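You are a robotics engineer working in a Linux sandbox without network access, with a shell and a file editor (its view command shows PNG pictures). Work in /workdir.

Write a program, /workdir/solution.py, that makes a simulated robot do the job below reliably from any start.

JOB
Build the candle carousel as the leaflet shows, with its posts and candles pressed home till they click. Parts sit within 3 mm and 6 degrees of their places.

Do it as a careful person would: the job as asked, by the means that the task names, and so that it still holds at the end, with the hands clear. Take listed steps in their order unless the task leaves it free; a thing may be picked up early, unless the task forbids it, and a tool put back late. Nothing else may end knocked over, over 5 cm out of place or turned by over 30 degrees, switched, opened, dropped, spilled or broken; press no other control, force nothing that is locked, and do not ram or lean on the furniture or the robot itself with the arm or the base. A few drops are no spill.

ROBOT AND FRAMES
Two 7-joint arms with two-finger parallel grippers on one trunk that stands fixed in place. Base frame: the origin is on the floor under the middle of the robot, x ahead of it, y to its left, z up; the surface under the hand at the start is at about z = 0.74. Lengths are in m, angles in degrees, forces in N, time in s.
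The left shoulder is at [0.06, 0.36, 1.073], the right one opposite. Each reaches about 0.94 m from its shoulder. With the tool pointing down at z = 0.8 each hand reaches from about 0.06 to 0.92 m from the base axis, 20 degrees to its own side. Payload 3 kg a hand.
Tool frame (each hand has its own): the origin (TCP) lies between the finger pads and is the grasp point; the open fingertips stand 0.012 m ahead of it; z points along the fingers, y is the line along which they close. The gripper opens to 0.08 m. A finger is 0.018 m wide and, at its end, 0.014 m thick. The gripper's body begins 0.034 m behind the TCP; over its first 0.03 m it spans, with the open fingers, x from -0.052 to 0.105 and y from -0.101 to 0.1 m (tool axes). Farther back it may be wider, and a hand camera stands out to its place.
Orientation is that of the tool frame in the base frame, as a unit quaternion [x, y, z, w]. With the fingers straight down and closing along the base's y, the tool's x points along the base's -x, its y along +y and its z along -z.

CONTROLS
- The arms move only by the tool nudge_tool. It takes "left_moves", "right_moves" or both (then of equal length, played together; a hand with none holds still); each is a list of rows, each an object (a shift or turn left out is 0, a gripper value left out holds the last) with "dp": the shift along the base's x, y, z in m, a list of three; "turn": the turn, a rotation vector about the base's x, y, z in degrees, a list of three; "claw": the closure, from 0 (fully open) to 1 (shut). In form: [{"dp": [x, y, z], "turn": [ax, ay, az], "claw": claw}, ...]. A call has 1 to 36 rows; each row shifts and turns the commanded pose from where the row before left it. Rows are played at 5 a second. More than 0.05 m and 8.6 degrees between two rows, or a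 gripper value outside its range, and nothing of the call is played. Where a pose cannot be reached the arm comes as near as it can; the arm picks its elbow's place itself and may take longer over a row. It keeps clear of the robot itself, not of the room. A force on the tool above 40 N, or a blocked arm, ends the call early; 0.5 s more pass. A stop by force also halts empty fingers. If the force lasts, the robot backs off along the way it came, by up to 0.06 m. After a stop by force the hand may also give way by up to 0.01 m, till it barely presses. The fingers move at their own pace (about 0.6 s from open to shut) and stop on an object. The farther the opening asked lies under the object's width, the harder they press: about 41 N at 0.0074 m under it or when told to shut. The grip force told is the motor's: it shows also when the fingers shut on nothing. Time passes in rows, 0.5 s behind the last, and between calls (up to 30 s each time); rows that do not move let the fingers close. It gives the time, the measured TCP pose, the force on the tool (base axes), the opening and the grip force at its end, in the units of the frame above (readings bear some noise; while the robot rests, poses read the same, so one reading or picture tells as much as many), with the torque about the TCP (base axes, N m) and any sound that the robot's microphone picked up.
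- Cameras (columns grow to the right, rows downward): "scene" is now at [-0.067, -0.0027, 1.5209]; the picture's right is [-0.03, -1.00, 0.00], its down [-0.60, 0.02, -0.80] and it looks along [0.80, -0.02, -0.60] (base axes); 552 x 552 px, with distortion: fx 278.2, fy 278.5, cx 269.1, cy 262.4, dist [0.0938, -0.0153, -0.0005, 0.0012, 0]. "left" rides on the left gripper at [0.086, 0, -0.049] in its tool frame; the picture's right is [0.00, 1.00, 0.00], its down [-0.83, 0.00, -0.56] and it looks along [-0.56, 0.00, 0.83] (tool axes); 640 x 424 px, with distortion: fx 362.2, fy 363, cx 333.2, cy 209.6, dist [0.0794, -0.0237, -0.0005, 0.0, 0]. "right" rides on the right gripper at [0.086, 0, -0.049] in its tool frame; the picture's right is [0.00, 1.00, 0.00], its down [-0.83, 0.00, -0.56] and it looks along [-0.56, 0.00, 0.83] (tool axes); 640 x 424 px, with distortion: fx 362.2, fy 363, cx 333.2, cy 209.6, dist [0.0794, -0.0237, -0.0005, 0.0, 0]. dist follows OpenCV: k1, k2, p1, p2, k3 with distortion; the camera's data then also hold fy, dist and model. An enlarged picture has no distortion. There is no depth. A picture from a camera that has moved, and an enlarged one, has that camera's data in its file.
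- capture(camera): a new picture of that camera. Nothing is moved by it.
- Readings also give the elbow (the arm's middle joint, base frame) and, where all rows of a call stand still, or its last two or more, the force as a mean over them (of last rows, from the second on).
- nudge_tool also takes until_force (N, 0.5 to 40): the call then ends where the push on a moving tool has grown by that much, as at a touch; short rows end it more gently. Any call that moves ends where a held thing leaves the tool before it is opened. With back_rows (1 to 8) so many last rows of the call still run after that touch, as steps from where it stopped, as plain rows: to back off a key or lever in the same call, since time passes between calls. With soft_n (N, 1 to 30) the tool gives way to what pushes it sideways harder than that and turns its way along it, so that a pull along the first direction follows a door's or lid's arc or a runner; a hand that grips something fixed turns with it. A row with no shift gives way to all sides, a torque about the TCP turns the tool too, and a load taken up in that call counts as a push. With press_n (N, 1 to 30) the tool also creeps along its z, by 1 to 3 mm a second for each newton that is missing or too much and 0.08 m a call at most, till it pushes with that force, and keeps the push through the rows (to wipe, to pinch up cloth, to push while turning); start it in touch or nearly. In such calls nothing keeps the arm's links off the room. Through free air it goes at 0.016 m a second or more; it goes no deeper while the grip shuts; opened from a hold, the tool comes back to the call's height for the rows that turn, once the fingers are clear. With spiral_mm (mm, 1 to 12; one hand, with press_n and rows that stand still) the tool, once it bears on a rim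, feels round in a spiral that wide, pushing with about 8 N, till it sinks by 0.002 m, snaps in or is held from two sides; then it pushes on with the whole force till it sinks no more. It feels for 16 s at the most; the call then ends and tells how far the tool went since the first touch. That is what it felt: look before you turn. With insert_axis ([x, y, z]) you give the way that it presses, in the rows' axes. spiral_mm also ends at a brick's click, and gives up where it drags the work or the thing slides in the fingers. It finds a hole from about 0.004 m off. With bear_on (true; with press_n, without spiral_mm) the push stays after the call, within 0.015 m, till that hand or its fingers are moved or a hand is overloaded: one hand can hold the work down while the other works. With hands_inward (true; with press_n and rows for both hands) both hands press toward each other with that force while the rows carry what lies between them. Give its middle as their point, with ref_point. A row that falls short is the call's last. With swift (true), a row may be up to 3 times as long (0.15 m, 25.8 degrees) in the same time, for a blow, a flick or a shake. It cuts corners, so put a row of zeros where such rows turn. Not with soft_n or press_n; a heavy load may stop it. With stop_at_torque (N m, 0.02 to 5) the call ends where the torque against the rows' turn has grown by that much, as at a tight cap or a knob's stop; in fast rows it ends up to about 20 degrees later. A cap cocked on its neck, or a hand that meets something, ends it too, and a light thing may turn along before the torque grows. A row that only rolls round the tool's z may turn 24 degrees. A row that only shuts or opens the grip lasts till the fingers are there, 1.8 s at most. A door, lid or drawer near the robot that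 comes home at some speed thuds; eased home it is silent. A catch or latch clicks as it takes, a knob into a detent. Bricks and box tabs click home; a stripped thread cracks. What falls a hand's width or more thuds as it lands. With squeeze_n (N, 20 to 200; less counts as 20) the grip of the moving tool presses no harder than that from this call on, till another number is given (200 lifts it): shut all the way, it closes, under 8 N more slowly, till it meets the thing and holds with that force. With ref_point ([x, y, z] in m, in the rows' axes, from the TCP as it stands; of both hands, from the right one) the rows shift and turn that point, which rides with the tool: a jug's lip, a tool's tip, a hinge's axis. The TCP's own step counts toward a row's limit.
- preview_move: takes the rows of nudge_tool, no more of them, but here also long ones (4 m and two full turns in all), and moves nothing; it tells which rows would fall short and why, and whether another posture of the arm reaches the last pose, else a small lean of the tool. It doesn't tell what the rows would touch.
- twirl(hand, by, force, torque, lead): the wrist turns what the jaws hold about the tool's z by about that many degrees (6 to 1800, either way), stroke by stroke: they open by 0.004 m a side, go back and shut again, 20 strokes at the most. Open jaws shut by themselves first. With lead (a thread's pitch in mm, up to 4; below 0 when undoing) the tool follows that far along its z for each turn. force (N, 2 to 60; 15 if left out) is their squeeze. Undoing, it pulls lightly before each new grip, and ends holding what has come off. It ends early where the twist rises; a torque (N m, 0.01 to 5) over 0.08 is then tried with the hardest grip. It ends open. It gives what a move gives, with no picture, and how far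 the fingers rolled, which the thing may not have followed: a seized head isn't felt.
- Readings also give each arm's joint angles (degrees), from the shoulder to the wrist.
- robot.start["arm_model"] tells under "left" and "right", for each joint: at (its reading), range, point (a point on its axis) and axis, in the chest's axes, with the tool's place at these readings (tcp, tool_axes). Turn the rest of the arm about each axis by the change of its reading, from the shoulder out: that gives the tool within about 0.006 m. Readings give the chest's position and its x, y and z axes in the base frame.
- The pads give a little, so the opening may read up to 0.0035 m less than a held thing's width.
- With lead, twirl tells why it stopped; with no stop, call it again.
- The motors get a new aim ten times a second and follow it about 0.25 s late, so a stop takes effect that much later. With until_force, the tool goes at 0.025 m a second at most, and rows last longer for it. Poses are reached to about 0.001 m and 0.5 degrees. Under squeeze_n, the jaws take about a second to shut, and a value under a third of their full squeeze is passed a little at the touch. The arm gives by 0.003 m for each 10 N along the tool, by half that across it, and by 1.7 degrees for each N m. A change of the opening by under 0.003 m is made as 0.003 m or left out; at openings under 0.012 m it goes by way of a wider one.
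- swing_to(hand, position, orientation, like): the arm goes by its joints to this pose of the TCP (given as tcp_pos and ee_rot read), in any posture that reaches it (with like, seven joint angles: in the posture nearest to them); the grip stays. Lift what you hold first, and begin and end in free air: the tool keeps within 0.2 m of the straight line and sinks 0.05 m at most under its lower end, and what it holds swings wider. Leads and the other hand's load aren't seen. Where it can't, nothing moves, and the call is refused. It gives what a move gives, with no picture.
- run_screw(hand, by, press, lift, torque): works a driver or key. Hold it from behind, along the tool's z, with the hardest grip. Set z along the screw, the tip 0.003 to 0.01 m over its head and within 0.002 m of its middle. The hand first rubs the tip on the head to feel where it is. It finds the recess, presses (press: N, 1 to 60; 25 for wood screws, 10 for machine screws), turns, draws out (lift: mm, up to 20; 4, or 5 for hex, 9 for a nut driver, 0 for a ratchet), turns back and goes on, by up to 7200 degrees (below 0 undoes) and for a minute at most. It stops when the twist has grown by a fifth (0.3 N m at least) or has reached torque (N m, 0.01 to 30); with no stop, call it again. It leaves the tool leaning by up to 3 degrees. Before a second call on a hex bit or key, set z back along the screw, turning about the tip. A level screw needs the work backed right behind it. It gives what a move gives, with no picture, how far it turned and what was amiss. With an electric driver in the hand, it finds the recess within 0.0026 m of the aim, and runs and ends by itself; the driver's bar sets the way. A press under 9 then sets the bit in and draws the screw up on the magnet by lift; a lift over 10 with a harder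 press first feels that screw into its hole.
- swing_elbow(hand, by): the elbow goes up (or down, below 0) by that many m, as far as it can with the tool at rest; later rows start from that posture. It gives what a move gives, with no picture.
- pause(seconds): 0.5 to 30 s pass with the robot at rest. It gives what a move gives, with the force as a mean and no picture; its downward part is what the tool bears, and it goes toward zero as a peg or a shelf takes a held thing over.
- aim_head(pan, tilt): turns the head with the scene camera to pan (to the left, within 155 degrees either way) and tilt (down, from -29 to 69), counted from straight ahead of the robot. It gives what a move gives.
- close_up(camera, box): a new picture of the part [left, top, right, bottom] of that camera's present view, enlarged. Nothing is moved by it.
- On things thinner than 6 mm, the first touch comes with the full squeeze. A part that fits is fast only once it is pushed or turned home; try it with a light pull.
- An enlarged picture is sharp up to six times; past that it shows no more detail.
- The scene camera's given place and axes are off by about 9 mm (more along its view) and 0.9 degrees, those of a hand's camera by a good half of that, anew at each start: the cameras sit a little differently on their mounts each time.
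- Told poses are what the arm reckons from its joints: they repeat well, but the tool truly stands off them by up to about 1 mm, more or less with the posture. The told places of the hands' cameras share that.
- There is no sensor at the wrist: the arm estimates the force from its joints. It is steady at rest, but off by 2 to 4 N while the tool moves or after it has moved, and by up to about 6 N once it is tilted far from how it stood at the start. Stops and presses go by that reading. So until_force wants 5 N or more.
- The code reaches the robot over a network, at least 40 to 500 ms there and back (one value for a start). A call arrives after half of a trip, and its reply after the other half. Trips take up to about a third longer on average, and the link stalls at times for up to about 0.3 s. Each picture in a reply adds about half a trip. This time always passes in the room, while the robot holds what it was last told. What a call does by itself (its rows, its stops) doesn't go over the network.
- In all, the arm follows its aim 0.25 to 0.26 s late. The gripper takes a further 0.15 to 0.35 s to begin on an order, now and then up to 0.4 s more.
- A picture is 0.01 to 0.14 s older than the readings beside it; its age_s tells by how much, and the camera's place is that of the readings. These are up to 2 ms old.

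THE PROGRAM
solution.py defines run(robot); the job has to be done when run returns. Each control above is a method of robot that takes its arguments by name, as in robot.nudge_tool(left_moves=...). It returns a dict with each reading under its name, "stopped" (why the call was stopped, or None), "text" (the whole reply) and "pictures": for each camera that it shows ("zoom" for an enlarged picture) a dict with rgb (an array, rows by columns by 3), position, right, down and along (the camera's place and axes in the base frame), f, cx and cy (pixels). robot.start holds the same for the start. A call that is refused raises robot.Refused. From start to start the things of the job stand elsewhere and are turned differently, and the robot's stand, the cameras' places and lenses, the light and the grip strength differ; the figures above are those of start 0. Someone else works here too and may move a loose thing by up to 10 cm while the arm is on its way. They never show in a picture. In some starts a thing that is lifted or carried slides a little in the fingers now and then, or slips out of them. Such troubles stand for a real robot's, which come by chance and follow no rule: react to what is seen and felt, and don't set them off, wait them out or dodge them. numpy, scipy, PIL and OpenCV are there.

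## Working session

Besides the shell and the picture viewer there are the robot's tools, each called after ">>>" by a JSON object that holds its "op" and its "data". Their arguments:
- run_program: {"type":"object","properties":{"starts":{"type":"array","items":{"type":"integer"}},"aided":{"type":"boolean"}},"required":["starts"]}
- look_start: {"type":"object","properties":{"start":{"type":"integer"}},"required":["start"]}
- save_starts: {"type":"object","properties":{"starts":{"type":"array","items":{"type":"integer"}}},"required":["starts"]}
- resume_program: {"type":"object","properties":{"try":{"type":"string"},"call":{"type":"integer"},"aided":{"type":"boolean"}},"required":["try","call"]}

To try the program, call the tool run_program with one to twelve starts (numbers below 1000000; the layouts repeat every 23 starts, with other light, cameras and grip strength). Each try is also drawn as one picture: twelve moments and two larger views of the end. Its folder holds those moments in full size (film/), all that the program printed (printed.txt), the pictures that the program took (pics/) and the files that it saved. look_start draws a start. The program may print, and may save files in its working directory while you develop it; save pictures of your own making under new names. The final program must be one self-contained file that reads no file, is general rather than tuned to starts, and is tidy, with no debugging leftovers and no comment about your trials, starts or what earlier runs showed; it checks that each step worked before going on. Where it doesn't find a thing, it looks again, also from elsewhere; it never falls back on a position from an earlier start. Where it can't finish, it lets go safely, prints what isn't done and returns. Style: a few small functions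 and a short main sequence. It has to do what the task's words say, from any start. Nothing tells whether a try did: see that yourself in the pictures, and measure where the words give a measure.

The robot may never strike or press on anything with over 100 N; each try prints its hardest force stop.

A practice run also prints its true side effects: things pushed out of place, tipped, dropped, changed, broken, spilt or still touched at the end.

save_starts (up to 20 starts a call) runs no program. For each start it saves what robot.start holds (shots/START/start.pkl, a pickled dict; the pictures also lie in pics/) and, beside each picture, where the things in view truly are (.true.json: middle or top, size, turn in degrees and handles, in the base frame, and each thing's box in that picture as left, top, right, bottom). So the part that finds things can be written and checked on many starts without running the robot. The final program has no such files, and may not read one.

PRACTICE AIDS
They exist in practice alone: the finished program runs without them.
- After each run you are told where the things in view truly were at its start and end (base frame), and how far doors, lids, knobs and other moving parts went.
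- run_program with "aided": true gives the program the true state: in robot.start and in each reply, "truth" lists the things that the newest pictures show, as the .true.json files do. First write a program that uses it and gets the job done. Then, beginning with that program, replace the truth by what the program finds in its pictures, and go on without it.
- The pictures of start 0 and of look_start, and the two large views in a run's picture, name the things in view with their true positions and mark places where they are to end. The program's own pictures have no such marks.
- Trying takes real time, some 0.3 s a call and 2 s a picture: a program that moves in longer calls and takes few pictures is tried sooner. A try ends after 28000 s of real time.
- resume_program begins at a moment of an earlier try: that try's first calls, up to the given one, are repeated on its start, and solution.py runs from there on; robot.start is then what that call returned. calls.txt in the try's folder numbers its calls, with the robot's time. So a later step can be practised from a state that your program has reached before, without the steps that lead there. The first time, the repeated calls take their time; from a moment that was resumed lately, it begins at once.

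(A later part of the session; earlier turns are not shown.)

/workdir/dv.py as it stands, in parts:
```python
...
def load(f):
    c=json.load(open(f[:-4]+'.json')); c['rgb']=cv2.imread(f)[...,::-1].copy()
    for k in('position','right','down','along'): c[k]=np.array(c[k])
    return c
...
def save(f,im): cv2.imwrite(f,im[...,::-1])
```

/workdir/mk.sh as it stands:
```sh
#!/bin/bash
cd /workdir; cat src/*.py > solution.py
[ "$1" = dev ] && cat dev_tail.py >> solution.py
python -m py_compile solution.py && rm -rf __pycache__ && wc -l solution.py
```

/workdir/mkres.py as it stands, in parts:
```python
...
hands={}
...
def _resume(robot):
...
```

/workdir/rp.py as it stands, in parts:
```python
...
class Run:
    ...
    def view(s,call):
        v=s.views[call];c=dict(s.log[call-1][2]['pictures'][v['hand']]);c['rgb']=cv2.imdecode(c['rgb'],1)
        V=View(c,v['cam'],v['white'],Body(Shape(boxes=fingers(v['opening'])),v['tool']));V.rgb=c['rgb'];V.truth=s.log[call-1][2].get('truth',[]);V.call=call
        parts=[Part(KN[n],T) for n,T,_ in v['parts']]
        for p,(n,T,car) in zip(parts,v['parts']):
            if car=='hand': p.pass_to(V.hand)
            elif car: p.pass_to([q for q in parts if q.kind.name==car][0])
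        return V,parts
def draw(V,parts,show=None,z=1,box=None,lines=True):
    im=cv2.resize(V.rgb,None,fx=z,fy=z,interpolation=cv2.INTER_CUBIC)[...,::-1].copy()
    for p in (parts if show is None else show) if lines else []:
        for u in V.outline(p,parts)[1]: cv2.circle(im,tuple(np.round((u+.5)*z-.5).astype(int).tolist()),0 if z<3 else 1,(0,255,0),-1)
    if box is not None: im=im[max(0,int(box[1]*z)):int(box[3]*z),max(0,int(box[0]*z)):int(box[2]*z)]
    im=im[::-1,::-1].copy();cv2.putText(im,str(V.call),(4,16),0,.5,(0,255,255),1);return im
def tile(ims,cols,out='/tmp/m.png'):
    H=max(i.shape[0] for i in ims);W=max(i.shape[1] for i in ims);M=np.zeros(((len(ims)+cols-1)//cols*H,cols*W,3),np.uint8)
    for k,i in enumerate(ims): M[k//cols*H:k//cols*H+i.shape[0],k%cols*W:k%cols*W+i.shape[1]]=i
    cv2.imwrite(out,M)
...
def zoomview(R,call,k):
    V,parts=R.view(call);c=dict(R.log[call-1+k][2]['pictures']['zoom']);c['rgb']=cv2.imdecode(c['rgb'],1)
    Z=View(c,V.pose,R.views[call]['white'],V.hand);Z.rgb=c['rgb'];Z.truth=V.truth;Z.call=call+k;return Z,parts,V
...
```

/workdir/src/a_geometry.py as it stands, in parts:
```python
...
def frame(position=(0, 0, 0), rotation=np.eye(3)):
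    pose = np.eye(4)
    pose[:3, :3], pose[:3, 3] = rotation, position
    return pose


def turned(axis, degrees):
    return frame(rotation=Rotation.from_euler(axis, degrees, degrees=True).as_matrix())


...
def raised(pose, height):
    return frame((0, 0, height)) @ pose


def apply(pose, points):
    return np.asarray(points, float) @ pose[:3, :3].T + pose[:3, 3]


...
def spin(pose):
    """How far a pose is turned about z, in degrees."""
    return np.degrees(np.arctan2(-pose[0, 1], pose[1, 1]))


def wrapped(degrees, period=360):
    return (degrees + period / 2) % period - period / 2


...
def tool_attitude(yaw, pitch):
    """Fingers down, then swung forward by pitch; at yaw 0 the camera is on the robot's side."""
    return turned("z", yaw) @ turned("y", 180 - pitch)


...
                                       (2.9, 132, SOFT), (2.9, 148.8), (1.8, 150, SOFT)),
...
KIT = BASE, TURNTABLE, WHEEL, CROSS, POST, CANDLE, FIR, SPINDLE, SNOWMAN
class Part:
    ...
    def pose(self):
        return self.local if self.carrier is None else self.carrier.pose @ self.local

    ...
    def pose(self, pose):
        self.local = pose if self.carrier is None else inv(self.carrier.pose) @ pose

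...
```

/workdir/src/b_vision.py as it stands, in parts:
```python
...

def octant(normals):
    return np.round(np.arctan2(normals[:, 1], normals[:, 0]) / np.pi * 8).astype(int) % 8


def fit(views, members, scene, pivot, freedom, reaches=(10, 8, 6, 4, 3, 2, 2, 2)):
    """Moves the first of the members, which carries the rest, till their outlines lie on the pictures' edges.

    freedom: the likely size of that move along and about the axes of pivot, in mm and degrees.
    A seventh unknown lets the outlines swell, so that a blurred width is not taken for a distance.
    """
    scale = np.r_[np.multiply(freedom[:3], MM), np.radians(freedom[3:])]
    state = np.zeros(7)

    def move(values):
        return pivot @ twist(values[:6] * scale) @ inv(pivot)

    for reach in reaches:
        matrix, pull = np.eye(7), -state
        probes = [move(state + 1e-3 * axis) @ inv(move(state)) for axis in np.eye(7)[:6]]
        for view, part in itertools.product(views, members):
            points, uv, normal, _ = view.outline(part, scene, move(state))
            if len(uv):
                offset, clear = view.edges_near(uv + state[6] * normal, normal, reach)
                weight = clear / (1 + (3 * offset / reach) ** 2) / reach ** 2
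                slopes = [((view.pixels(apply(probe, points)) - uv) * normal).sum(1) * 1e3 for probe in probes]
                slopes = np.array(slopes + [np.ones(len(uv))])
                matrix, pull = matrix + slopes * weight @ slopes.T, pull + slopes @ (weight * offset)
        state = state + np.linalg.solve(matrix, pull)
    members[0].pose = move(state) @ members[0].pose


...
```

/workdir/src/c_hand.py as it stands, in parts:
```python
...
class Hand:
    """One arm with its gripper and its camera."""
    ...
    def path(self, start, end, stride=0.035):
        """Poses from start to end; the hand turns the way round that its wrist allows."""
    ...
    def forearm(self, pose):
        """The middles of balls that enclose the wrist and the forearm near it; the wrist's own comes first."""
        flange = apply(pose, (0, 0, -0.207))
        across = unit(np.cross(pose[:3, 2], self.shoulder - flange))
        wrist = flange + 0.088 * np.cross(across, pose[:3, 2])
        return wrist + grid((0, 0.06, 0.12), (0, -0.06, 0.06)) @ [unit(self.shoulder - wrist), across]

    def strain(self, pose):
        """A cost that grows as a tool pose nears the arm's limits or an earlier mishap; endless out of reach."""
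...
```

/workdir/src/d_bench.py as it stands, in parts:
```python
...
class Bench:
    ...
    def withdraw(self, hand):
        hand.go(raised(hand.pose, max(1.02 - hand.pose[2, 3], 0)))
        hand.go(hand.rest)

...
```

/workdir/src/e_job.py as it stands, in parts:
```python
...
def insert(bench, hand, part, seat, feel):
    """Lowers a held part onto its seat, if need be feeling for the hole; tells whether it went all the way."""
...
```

```bash
cd /workdir && cat > t_held.py <<'E'
"""in-hand fit on logged views: change of the foot against the grasp-time pose, with simulated slides"""
import rp
from rp import *
import collections
def dataset(runs):
    out=[]
    for name in runs:
        R=Run(name);prior=None;n=0
        for c in R.views:
            V,parts=R.view(c);held=[p for p in parts if p.carrier is V.hand]
            if not held: prior=None;continue
            p=held[0]
            if prior is None: prior=p.local;n=0;t0=apply(inv(V.hand.pose),min((t['centre'] for t in V.truth if p.kind.name in t['name']),key=lambda c:norm(p.middle-c)))
            n+=1
            if n<=2: out.append((name,c,V,parts,p,prior))
    return out
if __name__=='__main__':
  D=dataset(['014_start2','014_start4','013_start0'])
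  for free,reaches,sig in eval(sys.argv[1]):
    rp.SIG=sig;res=collections.defaultdict(list)
    for name,c,V,parts,p,prior in D:
        for k,(sl,ti) in enumerate(((0,0),(.003,0),(.006,0),(0,3),(0,-3))):
            p.local=turned('y',ti)@prior@frame((0,0,sl))
            fit([V],[p],parts,V.hand.pose@frame(rotation=prior[:3,:3]@turned('z',-spin(prior))[:3,:3]),free,reaches)
            e=inv(prior)@p.local
            res[p.kind.name,k].append((norm(e[:2,3])*1e3,e[2,3]*1e3))
    print(free,reaches,sig)
    for kind in KIT[1:]:
        print('  %-10s'%kind.name,' | '.join('%3.1f %4.1f z%4.1f'%(np.median(np.array(res[kind.name,k])[:,0]),np.max(np.array(res[kind.name,k])[:,0]),np.max(abs(np.array(res[kind.name,k])[:,1]))) for k in range(5)),len(res[kind.name,0]))
E
sed -i 's|weight = clear / (1 + (3 \* offset / reach) \*\* 2) / reach \*\* 2|weight = clear / (1 + (3 * offset / reach) ** 2) / (SIG * reach) ** 2|; s|^def octant|SIG = 1\n\n\ndef octant|' src/b_vision.py; grep -n SIG src/b_vision.py
time python t_held.py "[((1,.6,3,1,1.5,3),(16,12,8,6,4,3,2,2,2),1),((1,.6,3,1,1.5,3),(16,12,8,6,4,3,2,2,2),.3)]"
```

```text
121:SIG = 1
147:                weight = clear / (1 + (3 * offset / reach) ** 2) / (SIG * reach) ** 2
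(1, 0.6, 3, 1, 1.5, 3) (16, 12, 8, 6, 4, 3, 2, 2, 2) 1
  turntable  0.4  0.5 z 0.3 | 0.5  0.6 z 1.0 | 0.3  0.4 z 5.8 | 0.4  0.5 z 0.4 | 0.3  0.4 z 0.3 4
  vane wheel 0.4  0.6 z 0.5 | 0.6  0.7 z 1.5 | 0.5  0.7 z 4.6 | 0.4  0.7 z 0.5 | 0.5  0.6 z 0.6 4
  cross      0.4  0.5 z 0.4 | 0.4  0.5 z 1.1 | 0.3  0.3 z 7.4 | 0.4  0.5 z 0.4 | 0.5  0.5 z 0.4 4
  post       0.4  0.9 z 1.1 | 0.4  0.9 z 4.4 | 0.5  1.0 z 6.1 | 3.2  6.7 z 2.7 | 4.3  4.9 z 1.8 16
  candle     0.6  1.9 z 1.2 | 0.7  2.2 z 1.6 | 0.5  2.1 z 5.2 | 2.6  3.7 z 2.3 | 2.6  3.1 z 3.0 24
  fir        0.6  0.8 z 0.8 | 0.6  1.2 z 0.9 | 0.1  0.5 z 6.2 | 0.9  1.5 z 1.0 | 1.0  1.4 z 0.8 8
  spindle    1.1  1.3 z 0.4 | 0.6  1.2 z 3.1 | 0.6  0.9 z 6.4 | 7.0  7.3 z 0.5 | 5.9  7.9 z 0.2 6
  snowman    0.4  0.5 z 0.3 | 0.5  0.6 z 3.0 | 0.4  0.5 z 5.1 | 0.5  1.0 z 0.6 | 0.5  0.5 z 0.8 4
(1, 0.6, 3, 1, 1.5, 3) (16, 12, 8, 6, 4, 3, 2, 2, 2) 0.3
  turntable  0.4  0.5 z 0.3 | 0.5  0.8 z 2.2 | 0.6  0.8 z 5.8 | 0.4  0.5 z 0.3 | 0.4  0.5 z 0.3 4
  vane wheel 0.4  0.7 z 0.5 | 1.7  2.2 z 1.7 | 1.5  2.5 z 4.7 | 0.4  0.7 z 0.5 | 0.5  0.7 z 0.5 4
  cross      0.5  0.5 z 0.4 | 0.5  0.6 z 1.0 | 0.3  0.6 z 7.9 | 0.5  0.5 z 0.4 | 0.5  0.5 z 0.4 4
  post       0.5  1.3 z 2.1 | 3.5  6.3 z10.6 | 4.2  5.8 z10.5 | 0.6  7.2 z 1.9 | 4.5  4.8 z 4.2 16
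  candle     0.9  1.8 z 1.5 | 0.9  3.0 z 1.2 | 1.2  3.0 z 5.2 | 2.3  4.1 z 2.0 | 2.3  3.5 z 3.1 24
  fir        0.9  1.1 z 0.7 | 0.9  2.1 z 1.3 | 0.7  0.9 z 6.4 | 0.8  1.1 z 1.3 | 0.9  1.4 z 0.5 8
  spindle    1.3  1.6 z 0.3 | 2.7  2.8 z 3.0 | 3.8  4.5 z 6.7 | 7.3  8.1 z 1.1 | 2.1  7.4 z 0.9 6
  snowman    0.4  0.5 z 0.5 | 2.8  4.2 z 3.0 | 0.6  2.8 z 7.5 | 0.5  0.6 z 0.5 | 0.6  0.7 z 0.9 4
real	0m30.059s
user	0m29.489s
sys	0m0.643s
```

```bash
cd /workdir && cat > /tmp/b.py <<'E'
import sys; sys.path.insert(0,'/workdir')
import rp
from rp import *
R=Run('013_start0')
for c in (60,65,91,111,134,144,166,176,13,33):
    Z,parts,V=zoomview(R,c,2);Z1=zoomview(R,c,1)[0]
    p=[p for p in parts if p.carrier is V.hand][0];l0=p.local
    piv=V.hand.pose@frame(rotation=l0[:3,:3]@turned('z',-spin(l0))[:3,:3])
    s=''
    for sig in (1,.3):
      rp.SIG=sig
      for views in ([V],[V,Z]):
        s+=' |'
        for sl,ti in ((-.006,-5),(0,0),(.006,5)):
            if p.kind is SPINDLE: sl,ti=0,ti/5
            p.local=turned('y',ti)@l0@frame((0,0,sl))
            fit([V],[p],parts,piv,(1,.6,5,1,5,3),(6,4,3,2,2))
            fit(views,[p],parts,piv,(1,.6,5,1,5,3),(8,6,4,3,2,2,2,2))
            e=inv(l0)@p.local;s+=' %4.1f'%((p.local-l0)[0,3]*1e3)
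    print(c,p.kind.name,s)
E
python /tmp/b.py
```

```text
60 candle  | -4.3  0.6  4.3 | -4.3 -0.2  3.7 | -4.6  0.0  3.2 | -4.1  0.4  2.1
65 candle  | -4.3  0.3  4.0 | -4.4 -0.2  3.6 | -4.7 -0.5  3.5 | -4.1 -0.3  1.0
91 candle  | -5.2  0.3  3.2 | -5.1  0.1  1.9 | -5.8  0.2  2.4 | -5.4  0.2  1.2
111 candle  | -4.6 -0.5  3.1 | -4.6 -0.4  2.6 | -5.0 -0.5  2.6 | -4.8 -0.4  1.8
134 candle  | -4.7  0.3  4.0 | -4.5  1.0  3.3 | -4.9 -0.5  2.4 | -4.4  1.1  1.4
144 candle  | -4.6  0.1  3.8 | -4.5 -0.2  3.6 | -5.1 -1.4  2.4 | -4.8 -0.4  1.3
166 candle  | -5.8 -0.3  3.2 | -5.4  0.4  3.0 | -6.0  0.0  2.4 | -5.6  0.7  0.8
176 candle  | -4.3 -0.0  3.4 | -4.1 -0.5  3.0 | -4.0 -0.3  2.6 | -2.7 -1.1  1.1
13 spindle  | -0.7  0.2  0.2 | -1.9  0.1  0.1 | -0.0 -0.1 -0.1 | -0.4 -0.1 -0.1
33 spindle  | -1.0  0.9  0.9 | -1.2  0.5  0.5 |  0.6  0.6  0.6 | -0.9  0.2  0.2
```

```bash
cd /workdir && cat > /tmp/a.py <<'E'
import sys; sys.path.insert(0,'/workdir')
from rp import *
R=Run('014_start3');print(list(R.views));R4=Run('014_start4');print([c for c in R4.views if c>460])
ims=[draw(*R.view(c),lines=False) for c in (144,165)]
ims+=[draw(*R4.view(c),lines=False) for c in [c for c in R4.views if c>464][:4]]
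tile(ims,2)
E
python /tmp/a.py
```

```text
[6, 12, 18, 21, 24, 27, 30, 36, 39, 42, 45, 48, 54, 58, 64, 68, 73, 81, 88, 95, 98, 104, 110, 117, 120, 126, 132, 144, 148, 154, 158, 165, 170, 174, 180, 184, 191, 196, 200, 206, 210, 217, 222, 226, 232, 236, 241, 247, 251, 257, 261, 266, 272, 276, 282, 286, 293, 298, 302, 308, 312, 319]
[470, 474, 480, 484, 491, 498, 501, 504, 513, 518, 522, 528, 532, 538, 542, 548, 552, 558, 562, 568, 572, 578, 582, 588, 592, 598, 602, 608, 612, 618, 622, 628, 632]
```

View /tmp/m.png

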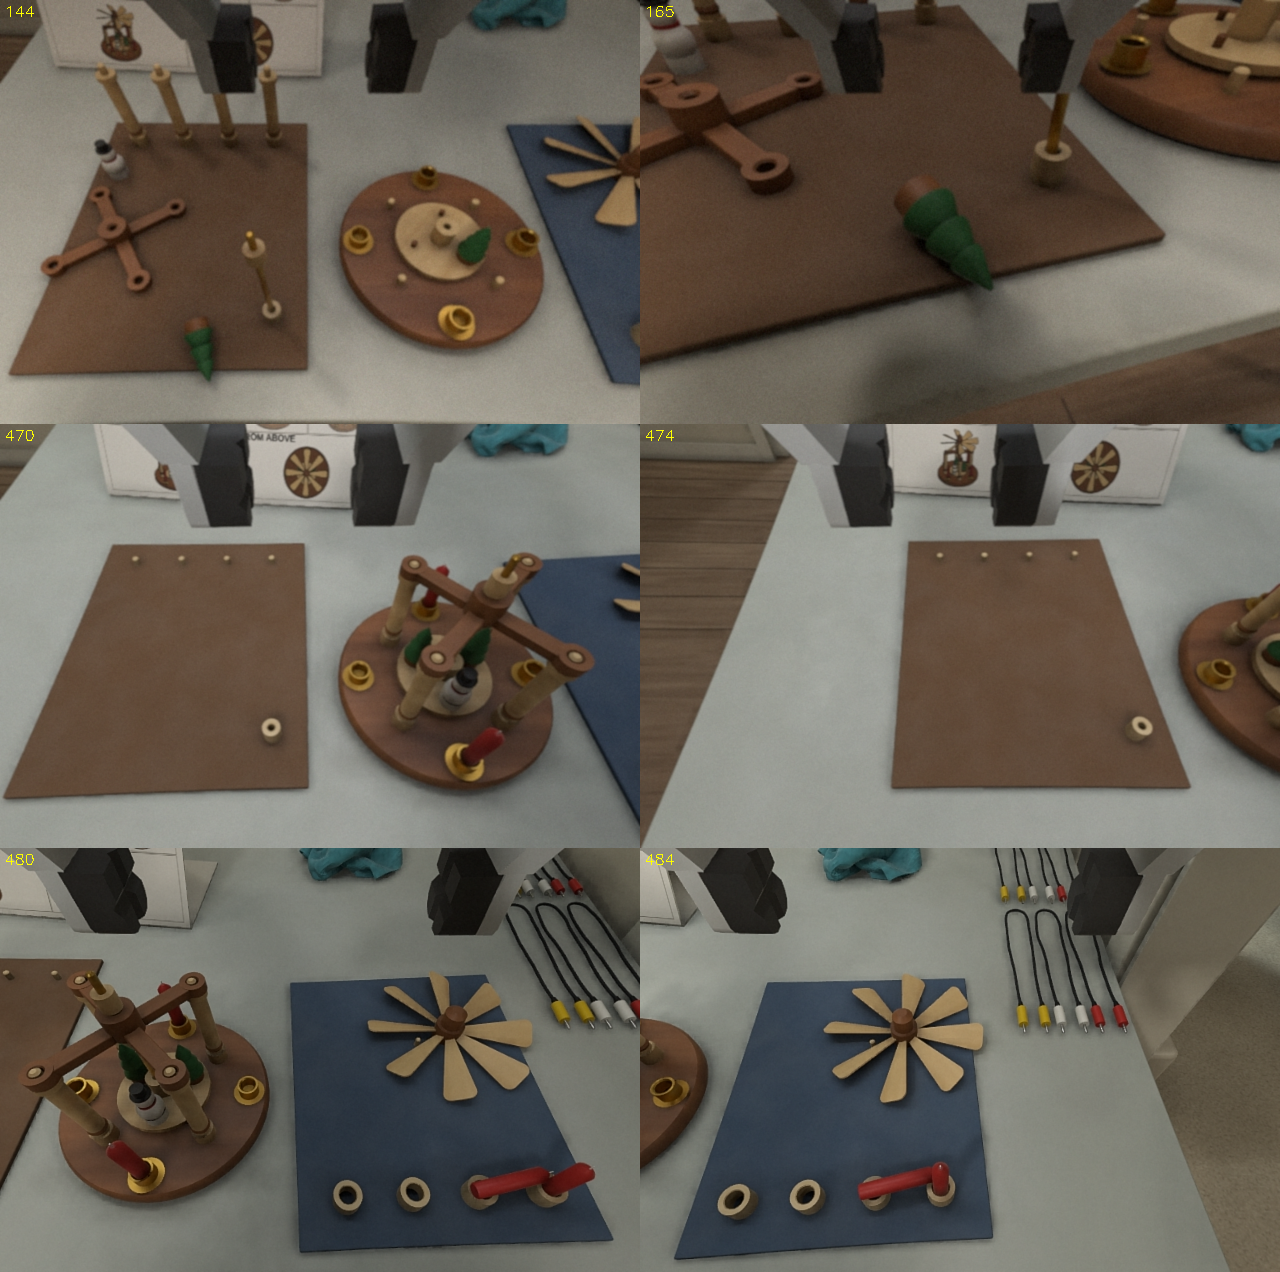

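```bash
cd /workdir && cat > /tmp/x2.py <<'E'
def _run(robot):
    bench,steps=_resume(robot)
    hand=bench.hands[0]; bench.withdraw(hand); bench.withdraw(bench.hands[1])
    rng=np.random.default_rng(0);out=[]
    for i in range(420):
        x,y=rng.uniform(.42,.88),rng.uniform(-.15,.55);yaw=rng.uniform(-180,180);pitch=rng.choice([-55,-45,-45,-35,35,45])
        pose=frame((x,y,0.765 if pitch<0 else 0.80))@tool_attitude(yaw,pitch)
        if norm(hand.forearm(pose)[0]-hand.shoulder)>0.76: continue
        poses=hand.path(hand.pose,raised(pose,0.2),0.2)[::3]+[raised(pose,0.2),raised(pose,0.1),pose]
        rows=[{"dp": (b - a)[:3, 3].tolist(),"turn": Rotation.from_matrix(b[:3, :3] @ a[:3, :3].T).as_rotvec(degrees=True).tolist()} for a, b in zip(poses, poses[1:])]
        try: r=robot.preview_move(left_moves=rows)['text']
        except robot.Refused as e: r='REFUSED '+str(e)
        out.append((x,y,yaw,pitch,max(hand.strain(pose),hand.strain(raised(pose,.12))),r))
    _pk.dump(out,open('reach.pkl','wb'))
E
python mkres.py 012_start0 362 /tmp/x2.py
```

```text
1129 solution.py
```

>>> {"op": "resume_program", "data": {"try": "012_start0", "call": 362}}

```text
start 0: the program ran to its end; ended at 607 s after 358 calls; force stops 0; side effects: none; picture: runs/015_start0/film.png
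truly, at the start (base frame, m): carousel base middle [0.657, 0.024, 0.758], turned 178.0 degrees; carousel turntable middle [0.665, 0.208, 0.761], turned -90.0 degrees; wooden snowman middle [0.565, 0.39, 0.773], turned -90.0 degrees; wooden fir middle [0.755, 0.207, 0.773], turned 174.0 degrees; wooden fir middle [0.599, 0.311, 0.773], turned 51.0 degrees; top cross middle [0.69, 0.35, 0.758], turned -90.0 degrees; brass spindle middle [0.578, 0.192, 0.821], turned -90.0 degrees; vane wheel middle [0.763, -0.315, 0.769], turned 12.0 degrees; turned post middle [0.815, 0.38, 0.804], turned -90.0 degrees; turned post middle [0.815, 0.32, 0.804], turned -90.0 degrees; turned post middle [0.815, 0.26, 0.804], turned -90.0 degrees; turned post middle [0.815, 0.2, 0.804], turned -90.0 degrees; slim candle middle [0.565, -0.17, 0.781], turned -90.0 degrees; slim candle middle [0.565, -0.23, 0.781], turned -90.0 degrees; slim candle middle [0.565, -0.29, 0.781], turned -90.0 degrees; slim candle middle [0.565, -0.35, 0.781], turned -90.0 degrees
truly, at the end (base frame, m): carousel base middle [0.61, 0.026, 0.758], turned 178.0 degrees; carousel turntable middle [0.61, 0.026, 0.779], turned -46.0 degrees; wooden snowman middle [0.639, 0.018, 0.797], turned -61.0 degrees; wooden fir middle [0.587, 0.005, 0.797], turned -9.0 degrees; wooden fir middle [0.602, 0.057, 0.797], turned 25.0 degrees; top cross middle [0.61, 0.026, 0.877], turned -92.0 degrees; brass spindle middle [0.579, 0.193, 0.821], turned -90.0 degrees; vane wheel middle [0.763, -0.315, 0.769], turned 12.0 degrees; turned post middle [0.562, -0.019, 0.819], turned -137.0 degrees; turned post middle [0.655, -0.022, 0.819], turned -92.0 degrees; turned post middle [0.658, 0.071, 0.819], turned -137.0 degrees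; turned post middle [0.565, 0.074, 0.819], turned -123.0 degrees; slim candle middle [0.565, -0.17, 0.781], turned -90.0 degrees; slim candle middle [0.565, -0.23, 0.781], turned -90.0 degrees; slim candle middle [0.565, -0.29, 0.781], turned -90.0 degrees; slim candle middle [0.565, -0.35, 0.781], turned -90.0 degrees
```

```bash
cd /workdir && cat > /tmp/c.py <<'E'
import sys; sys.path.insert(0,'/workdir')
from rp import *
import collections,re
o=pickle.load(open('/workdir/runs/015_start0/reach.pkl','rb'))
print(len(o)); print(collections.Counter(re.sub(r'[-\d.]+','#',r[5])[:150] for r in o).most_common(8))
from PIL import Image,ImageDraw
im=Image.new('RGB',(1100,800),'white');d=ImageDraw.Draw(im)
for x,y,yaw,p,s,t in o:
    pose=frame((x,y,0.765 if p<0 else 0.80))@tool_attitude(yaw,p)
    h=Hand.__new__(Hand);h.side=1;h.shoulder=np.array([0.06,0.36,1.073]);arm=h.forearm(pose)[0]-h.shoulder
    roll=wrapped(spin(pose)-np.degrees(np.arctan2(arm[1],arm[0]))+45)
    ok='short' not in t.split('\n')[0] or 'no row' in t
    u,v=550+roll*3,800-(norm(arm)-.2)*1350
    c='green' if ok else 'red'
    (d.ellipse if p<0 else d.rectangle)([u-5,v-5,u+5,v+5],outline=c,fill=c if abs(p)>=45 else None)
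for r in (-133,133,0): d.line([550+3*r,0,550+3*r,800],'gray')
for a in (.712,.6,.5,.4,.3): d.line([0,800-(a-.2)*1350,1100,800-(a-.2)*1350],'gray');d.text((2,800-(a-.2)*1350),str(a),'black')
im.save('/tmp/m.png')
E
python /tmp/c.py
```

```text
353
[('every row is in reach', 320), ('left hand would fall short: row # (row #: joint # at its end (# is at the shoulder); short by # m and # degrees; no clear posture reaches the last pos', 5), ('left hand would fall short: row #, #, #, # (row #: the arm is stretched; short by # m and # degrees; no clear posture reaches the last pose from here;', 5), ('left hand would fall short: row #, #, # (row #: the arm is stretched; short by # m and # degrees; no clear posture reaches the last pose from here; it', 4), ('left hand would fall short: row #, #, #, # (row #: joint #, # at its end (# is at the shoulder); short by # m and # degrees; another posture of the ar', 3), ('left hand would fall short: row # (row #: the arm is stretched; short by # m and # degrees; no clear posture reaches the last pose from here; it does ', 3), ('left hand would fall short: row #, #, # (row #: joint # at its end (# is at the shoulder); short by # m and # degrees; no clear posture reaches the la', 2), ('left hand would fall short: row #, #, # (row #: the arm is stretched; short by # m and # degrees; no clear posture reaches the last pose from here)', 2)]
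```

View /tmp/m.png

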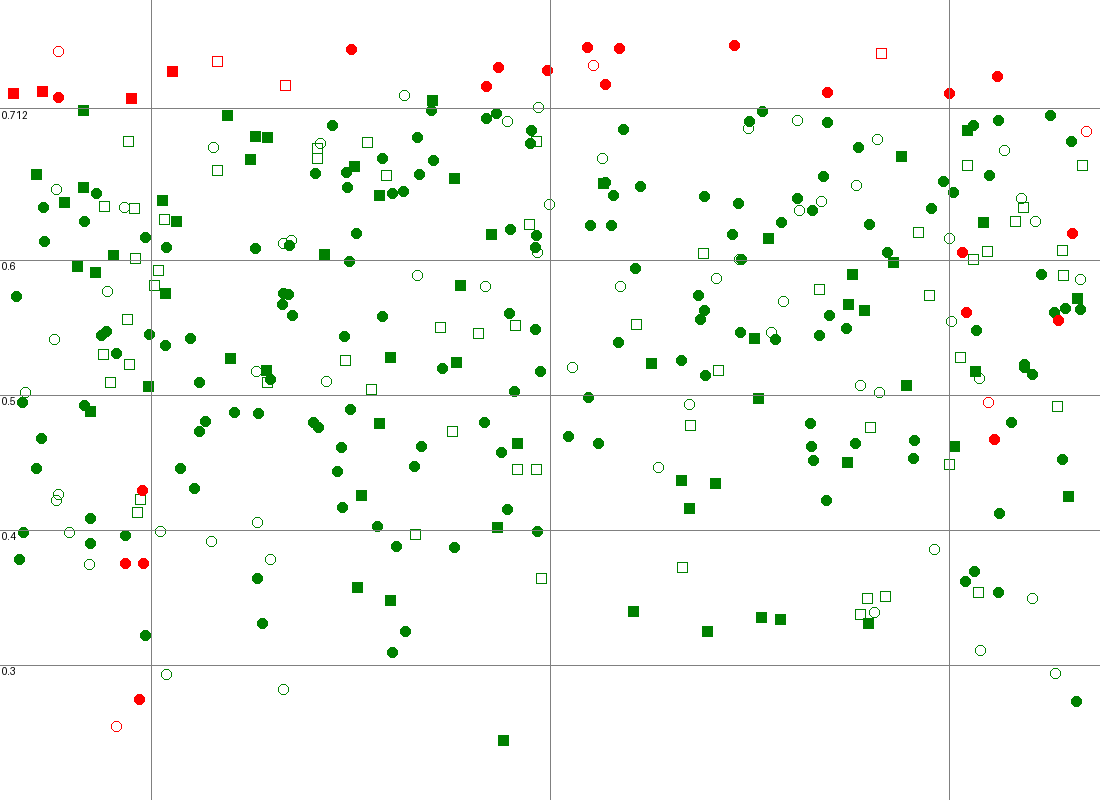

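```bash
cd /workdir && ls && wc -l src/*.py && cat mk.sh && cat src/a_geometry.py
```

```text
MR.npy
cal1.py
cal2.py
cal3.py
cal4.py
cal5.py
cal6.py
cal7.py
col.py
dev_seat.py
dev_tail.py
devfit.py
devlib.py
dv.py
ev.py
lg.sh
mk.sh
mkres.py
mont.py
p5.npy
p_cal.npy
pics
rp.py
runs
shots
solution.py
src
start0
t_grey.py
t_held.py
t_plan.py
t_search.py
vis.py
  313 src/a_geometry.py
  215 src/b_vision.py
  121 src/c_hand.py
  125 src/d_bench.py
  278 src/e_job.py
 1052 total
#!/bin/bash
cd /workdir; cat src/*.py > solution.py
[ "$1" = dev ] && cat dev_tail.py >> solution.py
python -m py_compile solution.py && rm -rf __pycache__ && wc -l solution.py
"""Builds the candle carousel in the order of its leaflet.

The parts are found by fitting their outlines to the hand cameras' pictures. Over its seat, a held
part and the work are measured in the same picture; the part is then lowered by feel and checked.
"""
import itertools
from contextlib import suppress
from dataclasses import dataclass
from operator import itemgetter

import cv2
import numpy as np
from numpy.linalg import inv, norm
from scipy.optimize import least_squares
from scipy.spatial.distance import cdist
from scipy.spatial.transform import Rotation

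MM = 0.001
TABLE = 0.74
MAT = TABLE + 6 * MM
TABLE_AREA = (0.38, 1.0), (-0.62, 0.70)
CAMERA = 0.086, 0, -0.049     # its place in the tool frame
FOREARM = 0.07                # its radius
first = itemgetter(0)


class Trouble(Exception):
    """A step did not go as it should."""


# ---------------------------------------------------------------- poses (4 x 4 matrices)

def frame(position=(0, 0, 0), rotation=np.eye(3)):
    pose = np.eye(4)
    pose[:3, :3], pose[:3, 3] = rotation, position
    return pose


def turned(axis, degrees):
    return frame(rotation=Rotation.from_euler(axis, degrees, degrees=True).as_matrix())


def twist(step):
    return frame(step[:3], Rotation.from_rotvec(step[3:]).as_matrix())


def raised(pose, height):
    return frame((0, 0, height)) @ pose


def apply(pose, points):
    return np.asarray(points, float) @ pose[:3, :3].T + pose[:3, 3]


def apart(a, b):
    return norm(a[:3, 3] - b[:3, 3])


def unit(vector):
    return vector / norm(vector)


def lean(a, b=np.eye(4)):
    """The angle between the z axes of two poses, in degrees."""
    return np.degrees(np.arccos(np.clip(a[:3, 2] @ b[:3, 2], -1, 1)))


def spin(pose):
    """How far a pose is turned about z, in degrees."""
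    return np.degrees(np.arctan2(-pose[0, 1], pose[1, 1]))


def wrapped(degrees, period=360):
    return (degrees + period / 2) % period - period / 2


def nearest_twin(pose, other, period):
    """pose, turned about its z by whole periods (0: by any angle) till it is most like other."""
    angle = spin(inv(pose) @ other)
    return pose @ turned("z", angle - wrapped(angle, period) if period else angle)


def tool_attitude(yaw, pitch):
    """Fingers down, then swung forward by pitch; at yaw 0 the camera is on the robot's side."""
    return turned("z", yaw) @ turned("y", 180 - pitch)


def around(radius, count, start=0):
    angles = np.radians(start + np.arange(count) * 360 / count)
    return radius * np.c_[np.cos(angles), np.sin(angles)]


def grid(*axes):
    return np.array(list(itertools.product(*axes)))


# ---------------------------------------------------------------- shapes

def spread(rows, counts):
    """Each row repeated count times, with evenly spaced shares between 0 and 1."""
    counts = np.ceil(counts).astype(int)
    index = np.repeat(np.arange(len(rows)), counts)
    rank = np.arange(len(index)) - np.repeat(np.cumsum(counts) - counts, counts)
    return rows[index], (rank + 0.5) / counts[index]


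def box(x, y, z, pose=np.eye(4)):
    """A box from its spans in mm, as (pose of its middle, half sizes)."""
    low, high = np.array([x, y, z]).T * MM
    return pose @ frame((low + high) / 2), abs(high - low) / 2


SOFT = "no visible rim"


class Shape:
    """Turned profiles (x, y, [(radius, z), ...]), further rims and straight edges in mm, and boxes."""

    def __init__(self, lathes=(), rims=(), lines=(), boxes=()):
        cones = [(x, y, *a[:2], *b[:2]) for x, y, profile in lathes
                 for a, b in zip(profile, profile[1:]) if b[1] > a[1]]
        rims = [(x, y, *a) for x, y, profile in lathes for a in profile if SOFT not in a] + list(rims)
        self.cones = np.reshape(cones, (-1, 6)) * MM
        self.rims = np.reshape(rims, (-1, 4)) * MM
        self.lines = np.reshape(lines, (-1, 2, 3)) * MM
        self.boxes = [(inv(pose), half) for pose, half in boxes]
        lattice = grid(np.linspace(-1, 1, 5), np.linspace(-1, 1, 5), (-1, 1))
        self.cloud = np.vstack([self.fixed_edges(5 * MM)[0], self.skin(5 * MM)]
                               + [apply(pose, lattice * half) for pose, half in boxes])
        self.radius, self.height = self.cones[:, 2].max(initial=0), self.cones[:, 5].max(initial=0)

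    def skin(self, spacing):
        cones, share = spread(self.cones, (self.cones[:, 5] - self.cones[:, 3]) / spacing)
        levels = np.c_[cones[:, :2], cones[:, 2:4] + share[:, None] * (cones[:, 4:] - cones[:, 2:4])]
        return self.circles(levels, spacing)[0]

    @staticmethod
    def circles(rims, spacing):
        rims, share = spread(rims, np.clip(2 * np.pi * rims[:, 2] / spacing, 10, 140))
        x, y, r, z = rims.T
        c, s = np.cos(2 * np.pi * share), np.sin(2 * np.pi * share)
        return np.c_[x + r * c, y + r * s, z], np.c_[-s, c, 0 * c]

    def fixed_edges(self, spacing):
        points, along = self.circles(self.rims, spacing)
        lines, share = spread(self.lines, norm(self.lines[:, 1] - self.lines[:, 0], axis=1) / spacing)
        way = lines[:, 1] - lines[:, 0]
        return (np.vstack([points, lines[:, 0] + share[:, None] * way]),
                np.vstack([along, way / norm(way, axis=1)[:, None]]))

    def edges(self, eye, spacing):
        """Points on the edges that show from eye, and their directions, counterclockwise round the body."""
        edges = [self.fixed_edges(spacing)]
        cones, share = spread(self.cones, (self.cones[:, 5] - self.cones[:, 3]) / spacing / 1.5)
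        x, y, r0, z0, r1, z1 = cones.T
        slope, r, z = (r1 - r0) / (z1 - z0), r0 + share * (r1 - r0), z0 + share * (z1 - z0)
        graze = (r0 + slope * (eye[2] - z0)) / np.hypot(eye[0] - x, eye[1] - y)
        real = abs(graze) < 1
        for side in (-1, 1):
            angle = np.arctan2(eye[1] - y, eye[0] - x) + side * np.arccos(np.clip(graze, -1, 1))
            c, s = np.cos(angle), np.sin(angle)
            edges.append((np.c_[x + r * c, y + r * s, z][real], side * np.c_[slope * c, slope * s, 1 + 0 * c][real]))
        points, along = (np.vstack(column) for column in zip(*edges))
        shown = ~self.hides(points, eye, -0.12 * MM)
        return points[shown], along[shown]

    def hides(self, points, eye, grow):
        """Which points lie behind the shape, swollen by grow, as seen from eye."""
        x, y, r0, z0, r1, z1 = self.cones.T
        px, py, pz = points.T[:, :, None]
        dx, dy, dz = (eye - points + 1e-9).T[:, :, None]
        ends = np.array([z0 - grow - pz, z1 + grow - pz]) / dz
        near, far = np.maximum(ends.min(0), 0), np.minimum(ends.max(0), 1)
        slope = (r1 - r0) / (z1 - z0)
        r, dr = r0 + grow + slope * (pz - z0), slope * dz
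        a = dx * dx + dy * dy - dr * dr
        b = (px - x) * dx + (py - y) * dy - r * dr
        c = (px - x) ** 2 + (py - y) ** 2 - r * r
        deepest = np.min([(a * t + 2 * b) * t + c for t in (near, far, np.clip(-b / a, near, far))], axis=0)
        hidden = ((far > near) & (deepest < 0)).any(1)
        for to_box, half in self.boxes:
            start = apply(to_box, points)
            ends = np.array([-half - grow - start, half + grow - start]) / (apply(to_box, eye) - start + 1e-9)
            hidden |= np.maximum(ends.min(0).max(1), 0) < np.minimum(ends.max(0).min(1), 1)
        return hidden

    def distance(self, points):
        """The least distance from the points to the shape's boxes."""
        gaps = [np.maximum(abs(apply(to_box, points)) - half, 0) for to_box, half in self.boxes]
        return np.sqrt(min((gap * gap).sum(1).min(initial=1) for gap in gaps))


def fingers(opening):
    spans = [side * (opening / MM / 2 + np.array([0, 14, 7, 27])) for side in (-1, 1)]
    return [piece for y in spans for piece in (box((-9, 9), y[:2], (-10, 12)), box((-11, 11), y[2:], (-34, -10)))]


def hand_shape(opening):
    """The gripper with its camera and wrist, in the tool frame."""
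    return Shape(boxes=fingers(opening) + [
        box((-21, 21), (-104, 104), (-70, -34)), box((-27, 27), (-104, 104), (-135, -70)),
        box((-52, -21), (-18, 18), (-90, -50)), box((76, 117), (-17, 17), (-92, -62)),
        box((93, 108), (-17, 17), (-62, -52)), box((27, 76), (-6, 6), (-110, -78)),
        box((-48, 70), (-70, 70), (-260, -112))])


# ---------------------------------------------------------------- the kit

@dataclass(eq=False)
class Kind:
    name: str
    shape: Shape
    colours: tuple        # the first is the most telling
    count: int = 1
    fold: int = 0         # turns that leave it the same; 0: any
    grip: float = 0       # height of the grasp over its foot
    width: float = 0      # its thickness there
    mouths: tuple = ()    # its heights over its seat where it meets a hole or a pin
    sunk: float = 0       # how much of it a holder may hide
    clicks: bool = False
    topples: bool = False


def base_shape():
    disc = [(104, 0, SOFT), (106, 4, SOFT), (106, 16, SOFT), (103, 20)]
    pin = [(8, 20), (8, 24), (2.9, 24, SOFT), (2.9, 35, SOFT), (2, 36, SOFT)]
    cup = [(15, 22, SOFT), (16, 23), (10.5, 23, SOFT), (10.5, 37)]
    dowel = [(3.9, 20, SOFT), (3.9, 32.8), (2.7, 34, SOFT)]
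    return Shape([(0, 0, disc), (0, 0, pin)] + [(x, y, cup) for x, y in around(86, 4)]
                 + [(x, y, dowel) for x, y in around(66, 4, 45)])


def turntable_shape():
    peg = [(2.9, 6, SOFT), (2.9, 13), (2, 14, SOFT)]
    return Shape([(0, 0, [(46, 0), (46, 6), (11, 6), (11, 30)])] + [(x, y, peg) for x, y in around(31, 3)],
                 rims=[(0, 0, 3.5, 30)])


def cross_shape():
    arms = [turned("z", yaw) for yaw in range(0, 360, 90)]
    sides = [(56, 6.8, 9.1), (14, 6.8, 9.1)], [(14, -6.8, 9.1), (56, -6.8, 9.1)]
    return Shape([(0, 0, [(14, 0, SOFT), (14, 24)])] + [(x, y, [(11, 0), (11, 10)]) for x, y in around(66, 4)],
                 lines=[apply(arm, side) for arm in arms for side in sides],
                 boxes=[box((12, 57), (-6.6, 6.6), (0, 9), arm) for arm in arms])


def wheel_shape():
    spokes = [turned("z", yaw) for yaw in range(0, 360, 45)]
    sides = [(88, 15.3, 18.1), (20, 5.6, 13)], [(20, -5.6, 9.1), (88, -15.3, 4)]
    blade = frame((0, 0, 10.5 * MM)) @ turned("x", 25)
    return Shape([(0, 0, [(16, 0, SOFT), (16, 22), (12, 22, SOFT), (12, 40), (6, 46)])],
                 lines=[apply(spoke, side) for spoke in spokes for side in sides],
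                 boxes=[box(x, (-y, y), (-0.3, 0.3), spoke @ blade) for spoke in spokes
                        for x, y in (((16, 45), 5), ((45, 70), 9.5), ((70, 102), 13.5))])


def turned_shape(*profile):
    return Shape([(0, 0, profile)])


BASE = Kind("base", base_shape(), ("brown", "brass", "wood"), fold=4, grip=37 * MM, width=21 * MM)
TURNTABLE = Kind("turntable", turntable_shape(), ("wood", "brown"), fold=3,
                 grip=28 * MM, width=22 * MM, mouths=(12 * MM,))
FIR = Kind("fir", turned_shape((11, 0, SOFT), (11, 10, SOFT), (13, 11.3), (8.2, 24, SOFT), (10.6, 25.3),
                               (6.3, 36.5, SOFT), (7.6, 38.6), (1, 55, SOFT)),
           ("green",), count=2, grip=32 * MM, width=21 * MM, mouths=(8 * MM,), topples=True)
SNOWMAN = Kind("snowman", turned_shape((11, 0), (11, 12, SOFT), (12.1, 16.6, SOFT), (12.1, 22.3, SOFT), (8.4, 29),
                                       (8.4, 32), (8.7, 34.3, SOFT), (8.7, 39, SOFT), (7, 43, SOFT), (9, 43),
                                       (9, 45), (6, 45, SOFT), (6, 54)),
               ("grey", "red"), grip=25 * MM, width=24 * MM, mouths=(8 * MM,), topples=True)
POST = Kind("post", turned_shape((10.5, 0), (10.5, 16), (8, 16, SOFT), (8, 20, SOFT), (9.1, 22.8), (8, 25, SOFT),
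                                 (8, 99, SOFT), (10.5, 99), (10.5, 105), (3.9, 105), (3.9, 115), (2, 117, SOFT)),
            ("wood",), count=4, grip=88 * MM, width=16 * MM, mouths=(14 * MM,), clicks=True, topples=True)
CROSS = Kind("cross", cross_shape(), ("brown",), fold=4, grip=24 * MM, width=28 * MM, mouths=(12 * MM,))
SPINDLE = Kind("spindle", turned_shape((1.8, 0), (2.9, 2), (2.9, 116, SOFT), (8, 116), (8, 132),
                                       (2.9, 132, SOFT), (2.9, 148.8), (1.8, 150, SOFT)),
               ("brass", "wood"), grip=130 * MM, width=16 * MM, mouths=(113 * MM, 18 * MM), sunk=25 * MM, topples=True)
CANDLE = Kind("candle", turned_shape((5, 0), (7, 2), (7, 64), (2, 70, SOFT), (0.6, 70, SOFT), (0.6, 76, SOFT)),
              ("red",), count=4, grip=56 * MM, width=14 * MM, mouths=(14 * MM,), sunk=18 * MM, clicks=True, topples=True)
WHEEL = Kind("vane wheel", wheel_shape(), ("wood", "brown"), fold=8, grip=37 * MM, width=24 * MM, mouths=(18 * MM,))
KIT = BASE, TURNTABLE, WHEEL, CROSS, POST, CANDLE, FIR, SPINDLE, SNOWMAN


class Part:
    """A part whose pose is kept relative to what carries it: another part, a hand or nothing."""

    def __init__(self, kind, pose):
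        self.kind, self.shape = kind, kind.shape
        self.carrier, self.local = None, pose
        self.taken_from = self.gripped = None

    @property
    def pose(self):
        return self.local if self.carrier is None else self.carrier.pose @ self.local

    @pose.setter
    def pose(self, pose):
        self.local = pose if self.carrier is None else inv(self.carrier.pose) @ pose

    @property
    def middle(self):
        return apply(self.pose, (0, 0, self.shape.height / 2))

    @property
    def fallen(self):
        return lean(self.pose) > 45

    def pass_to(self, carrier):
        pose = self.pose
        self.carrier = carrier
        self.pose = pose
```

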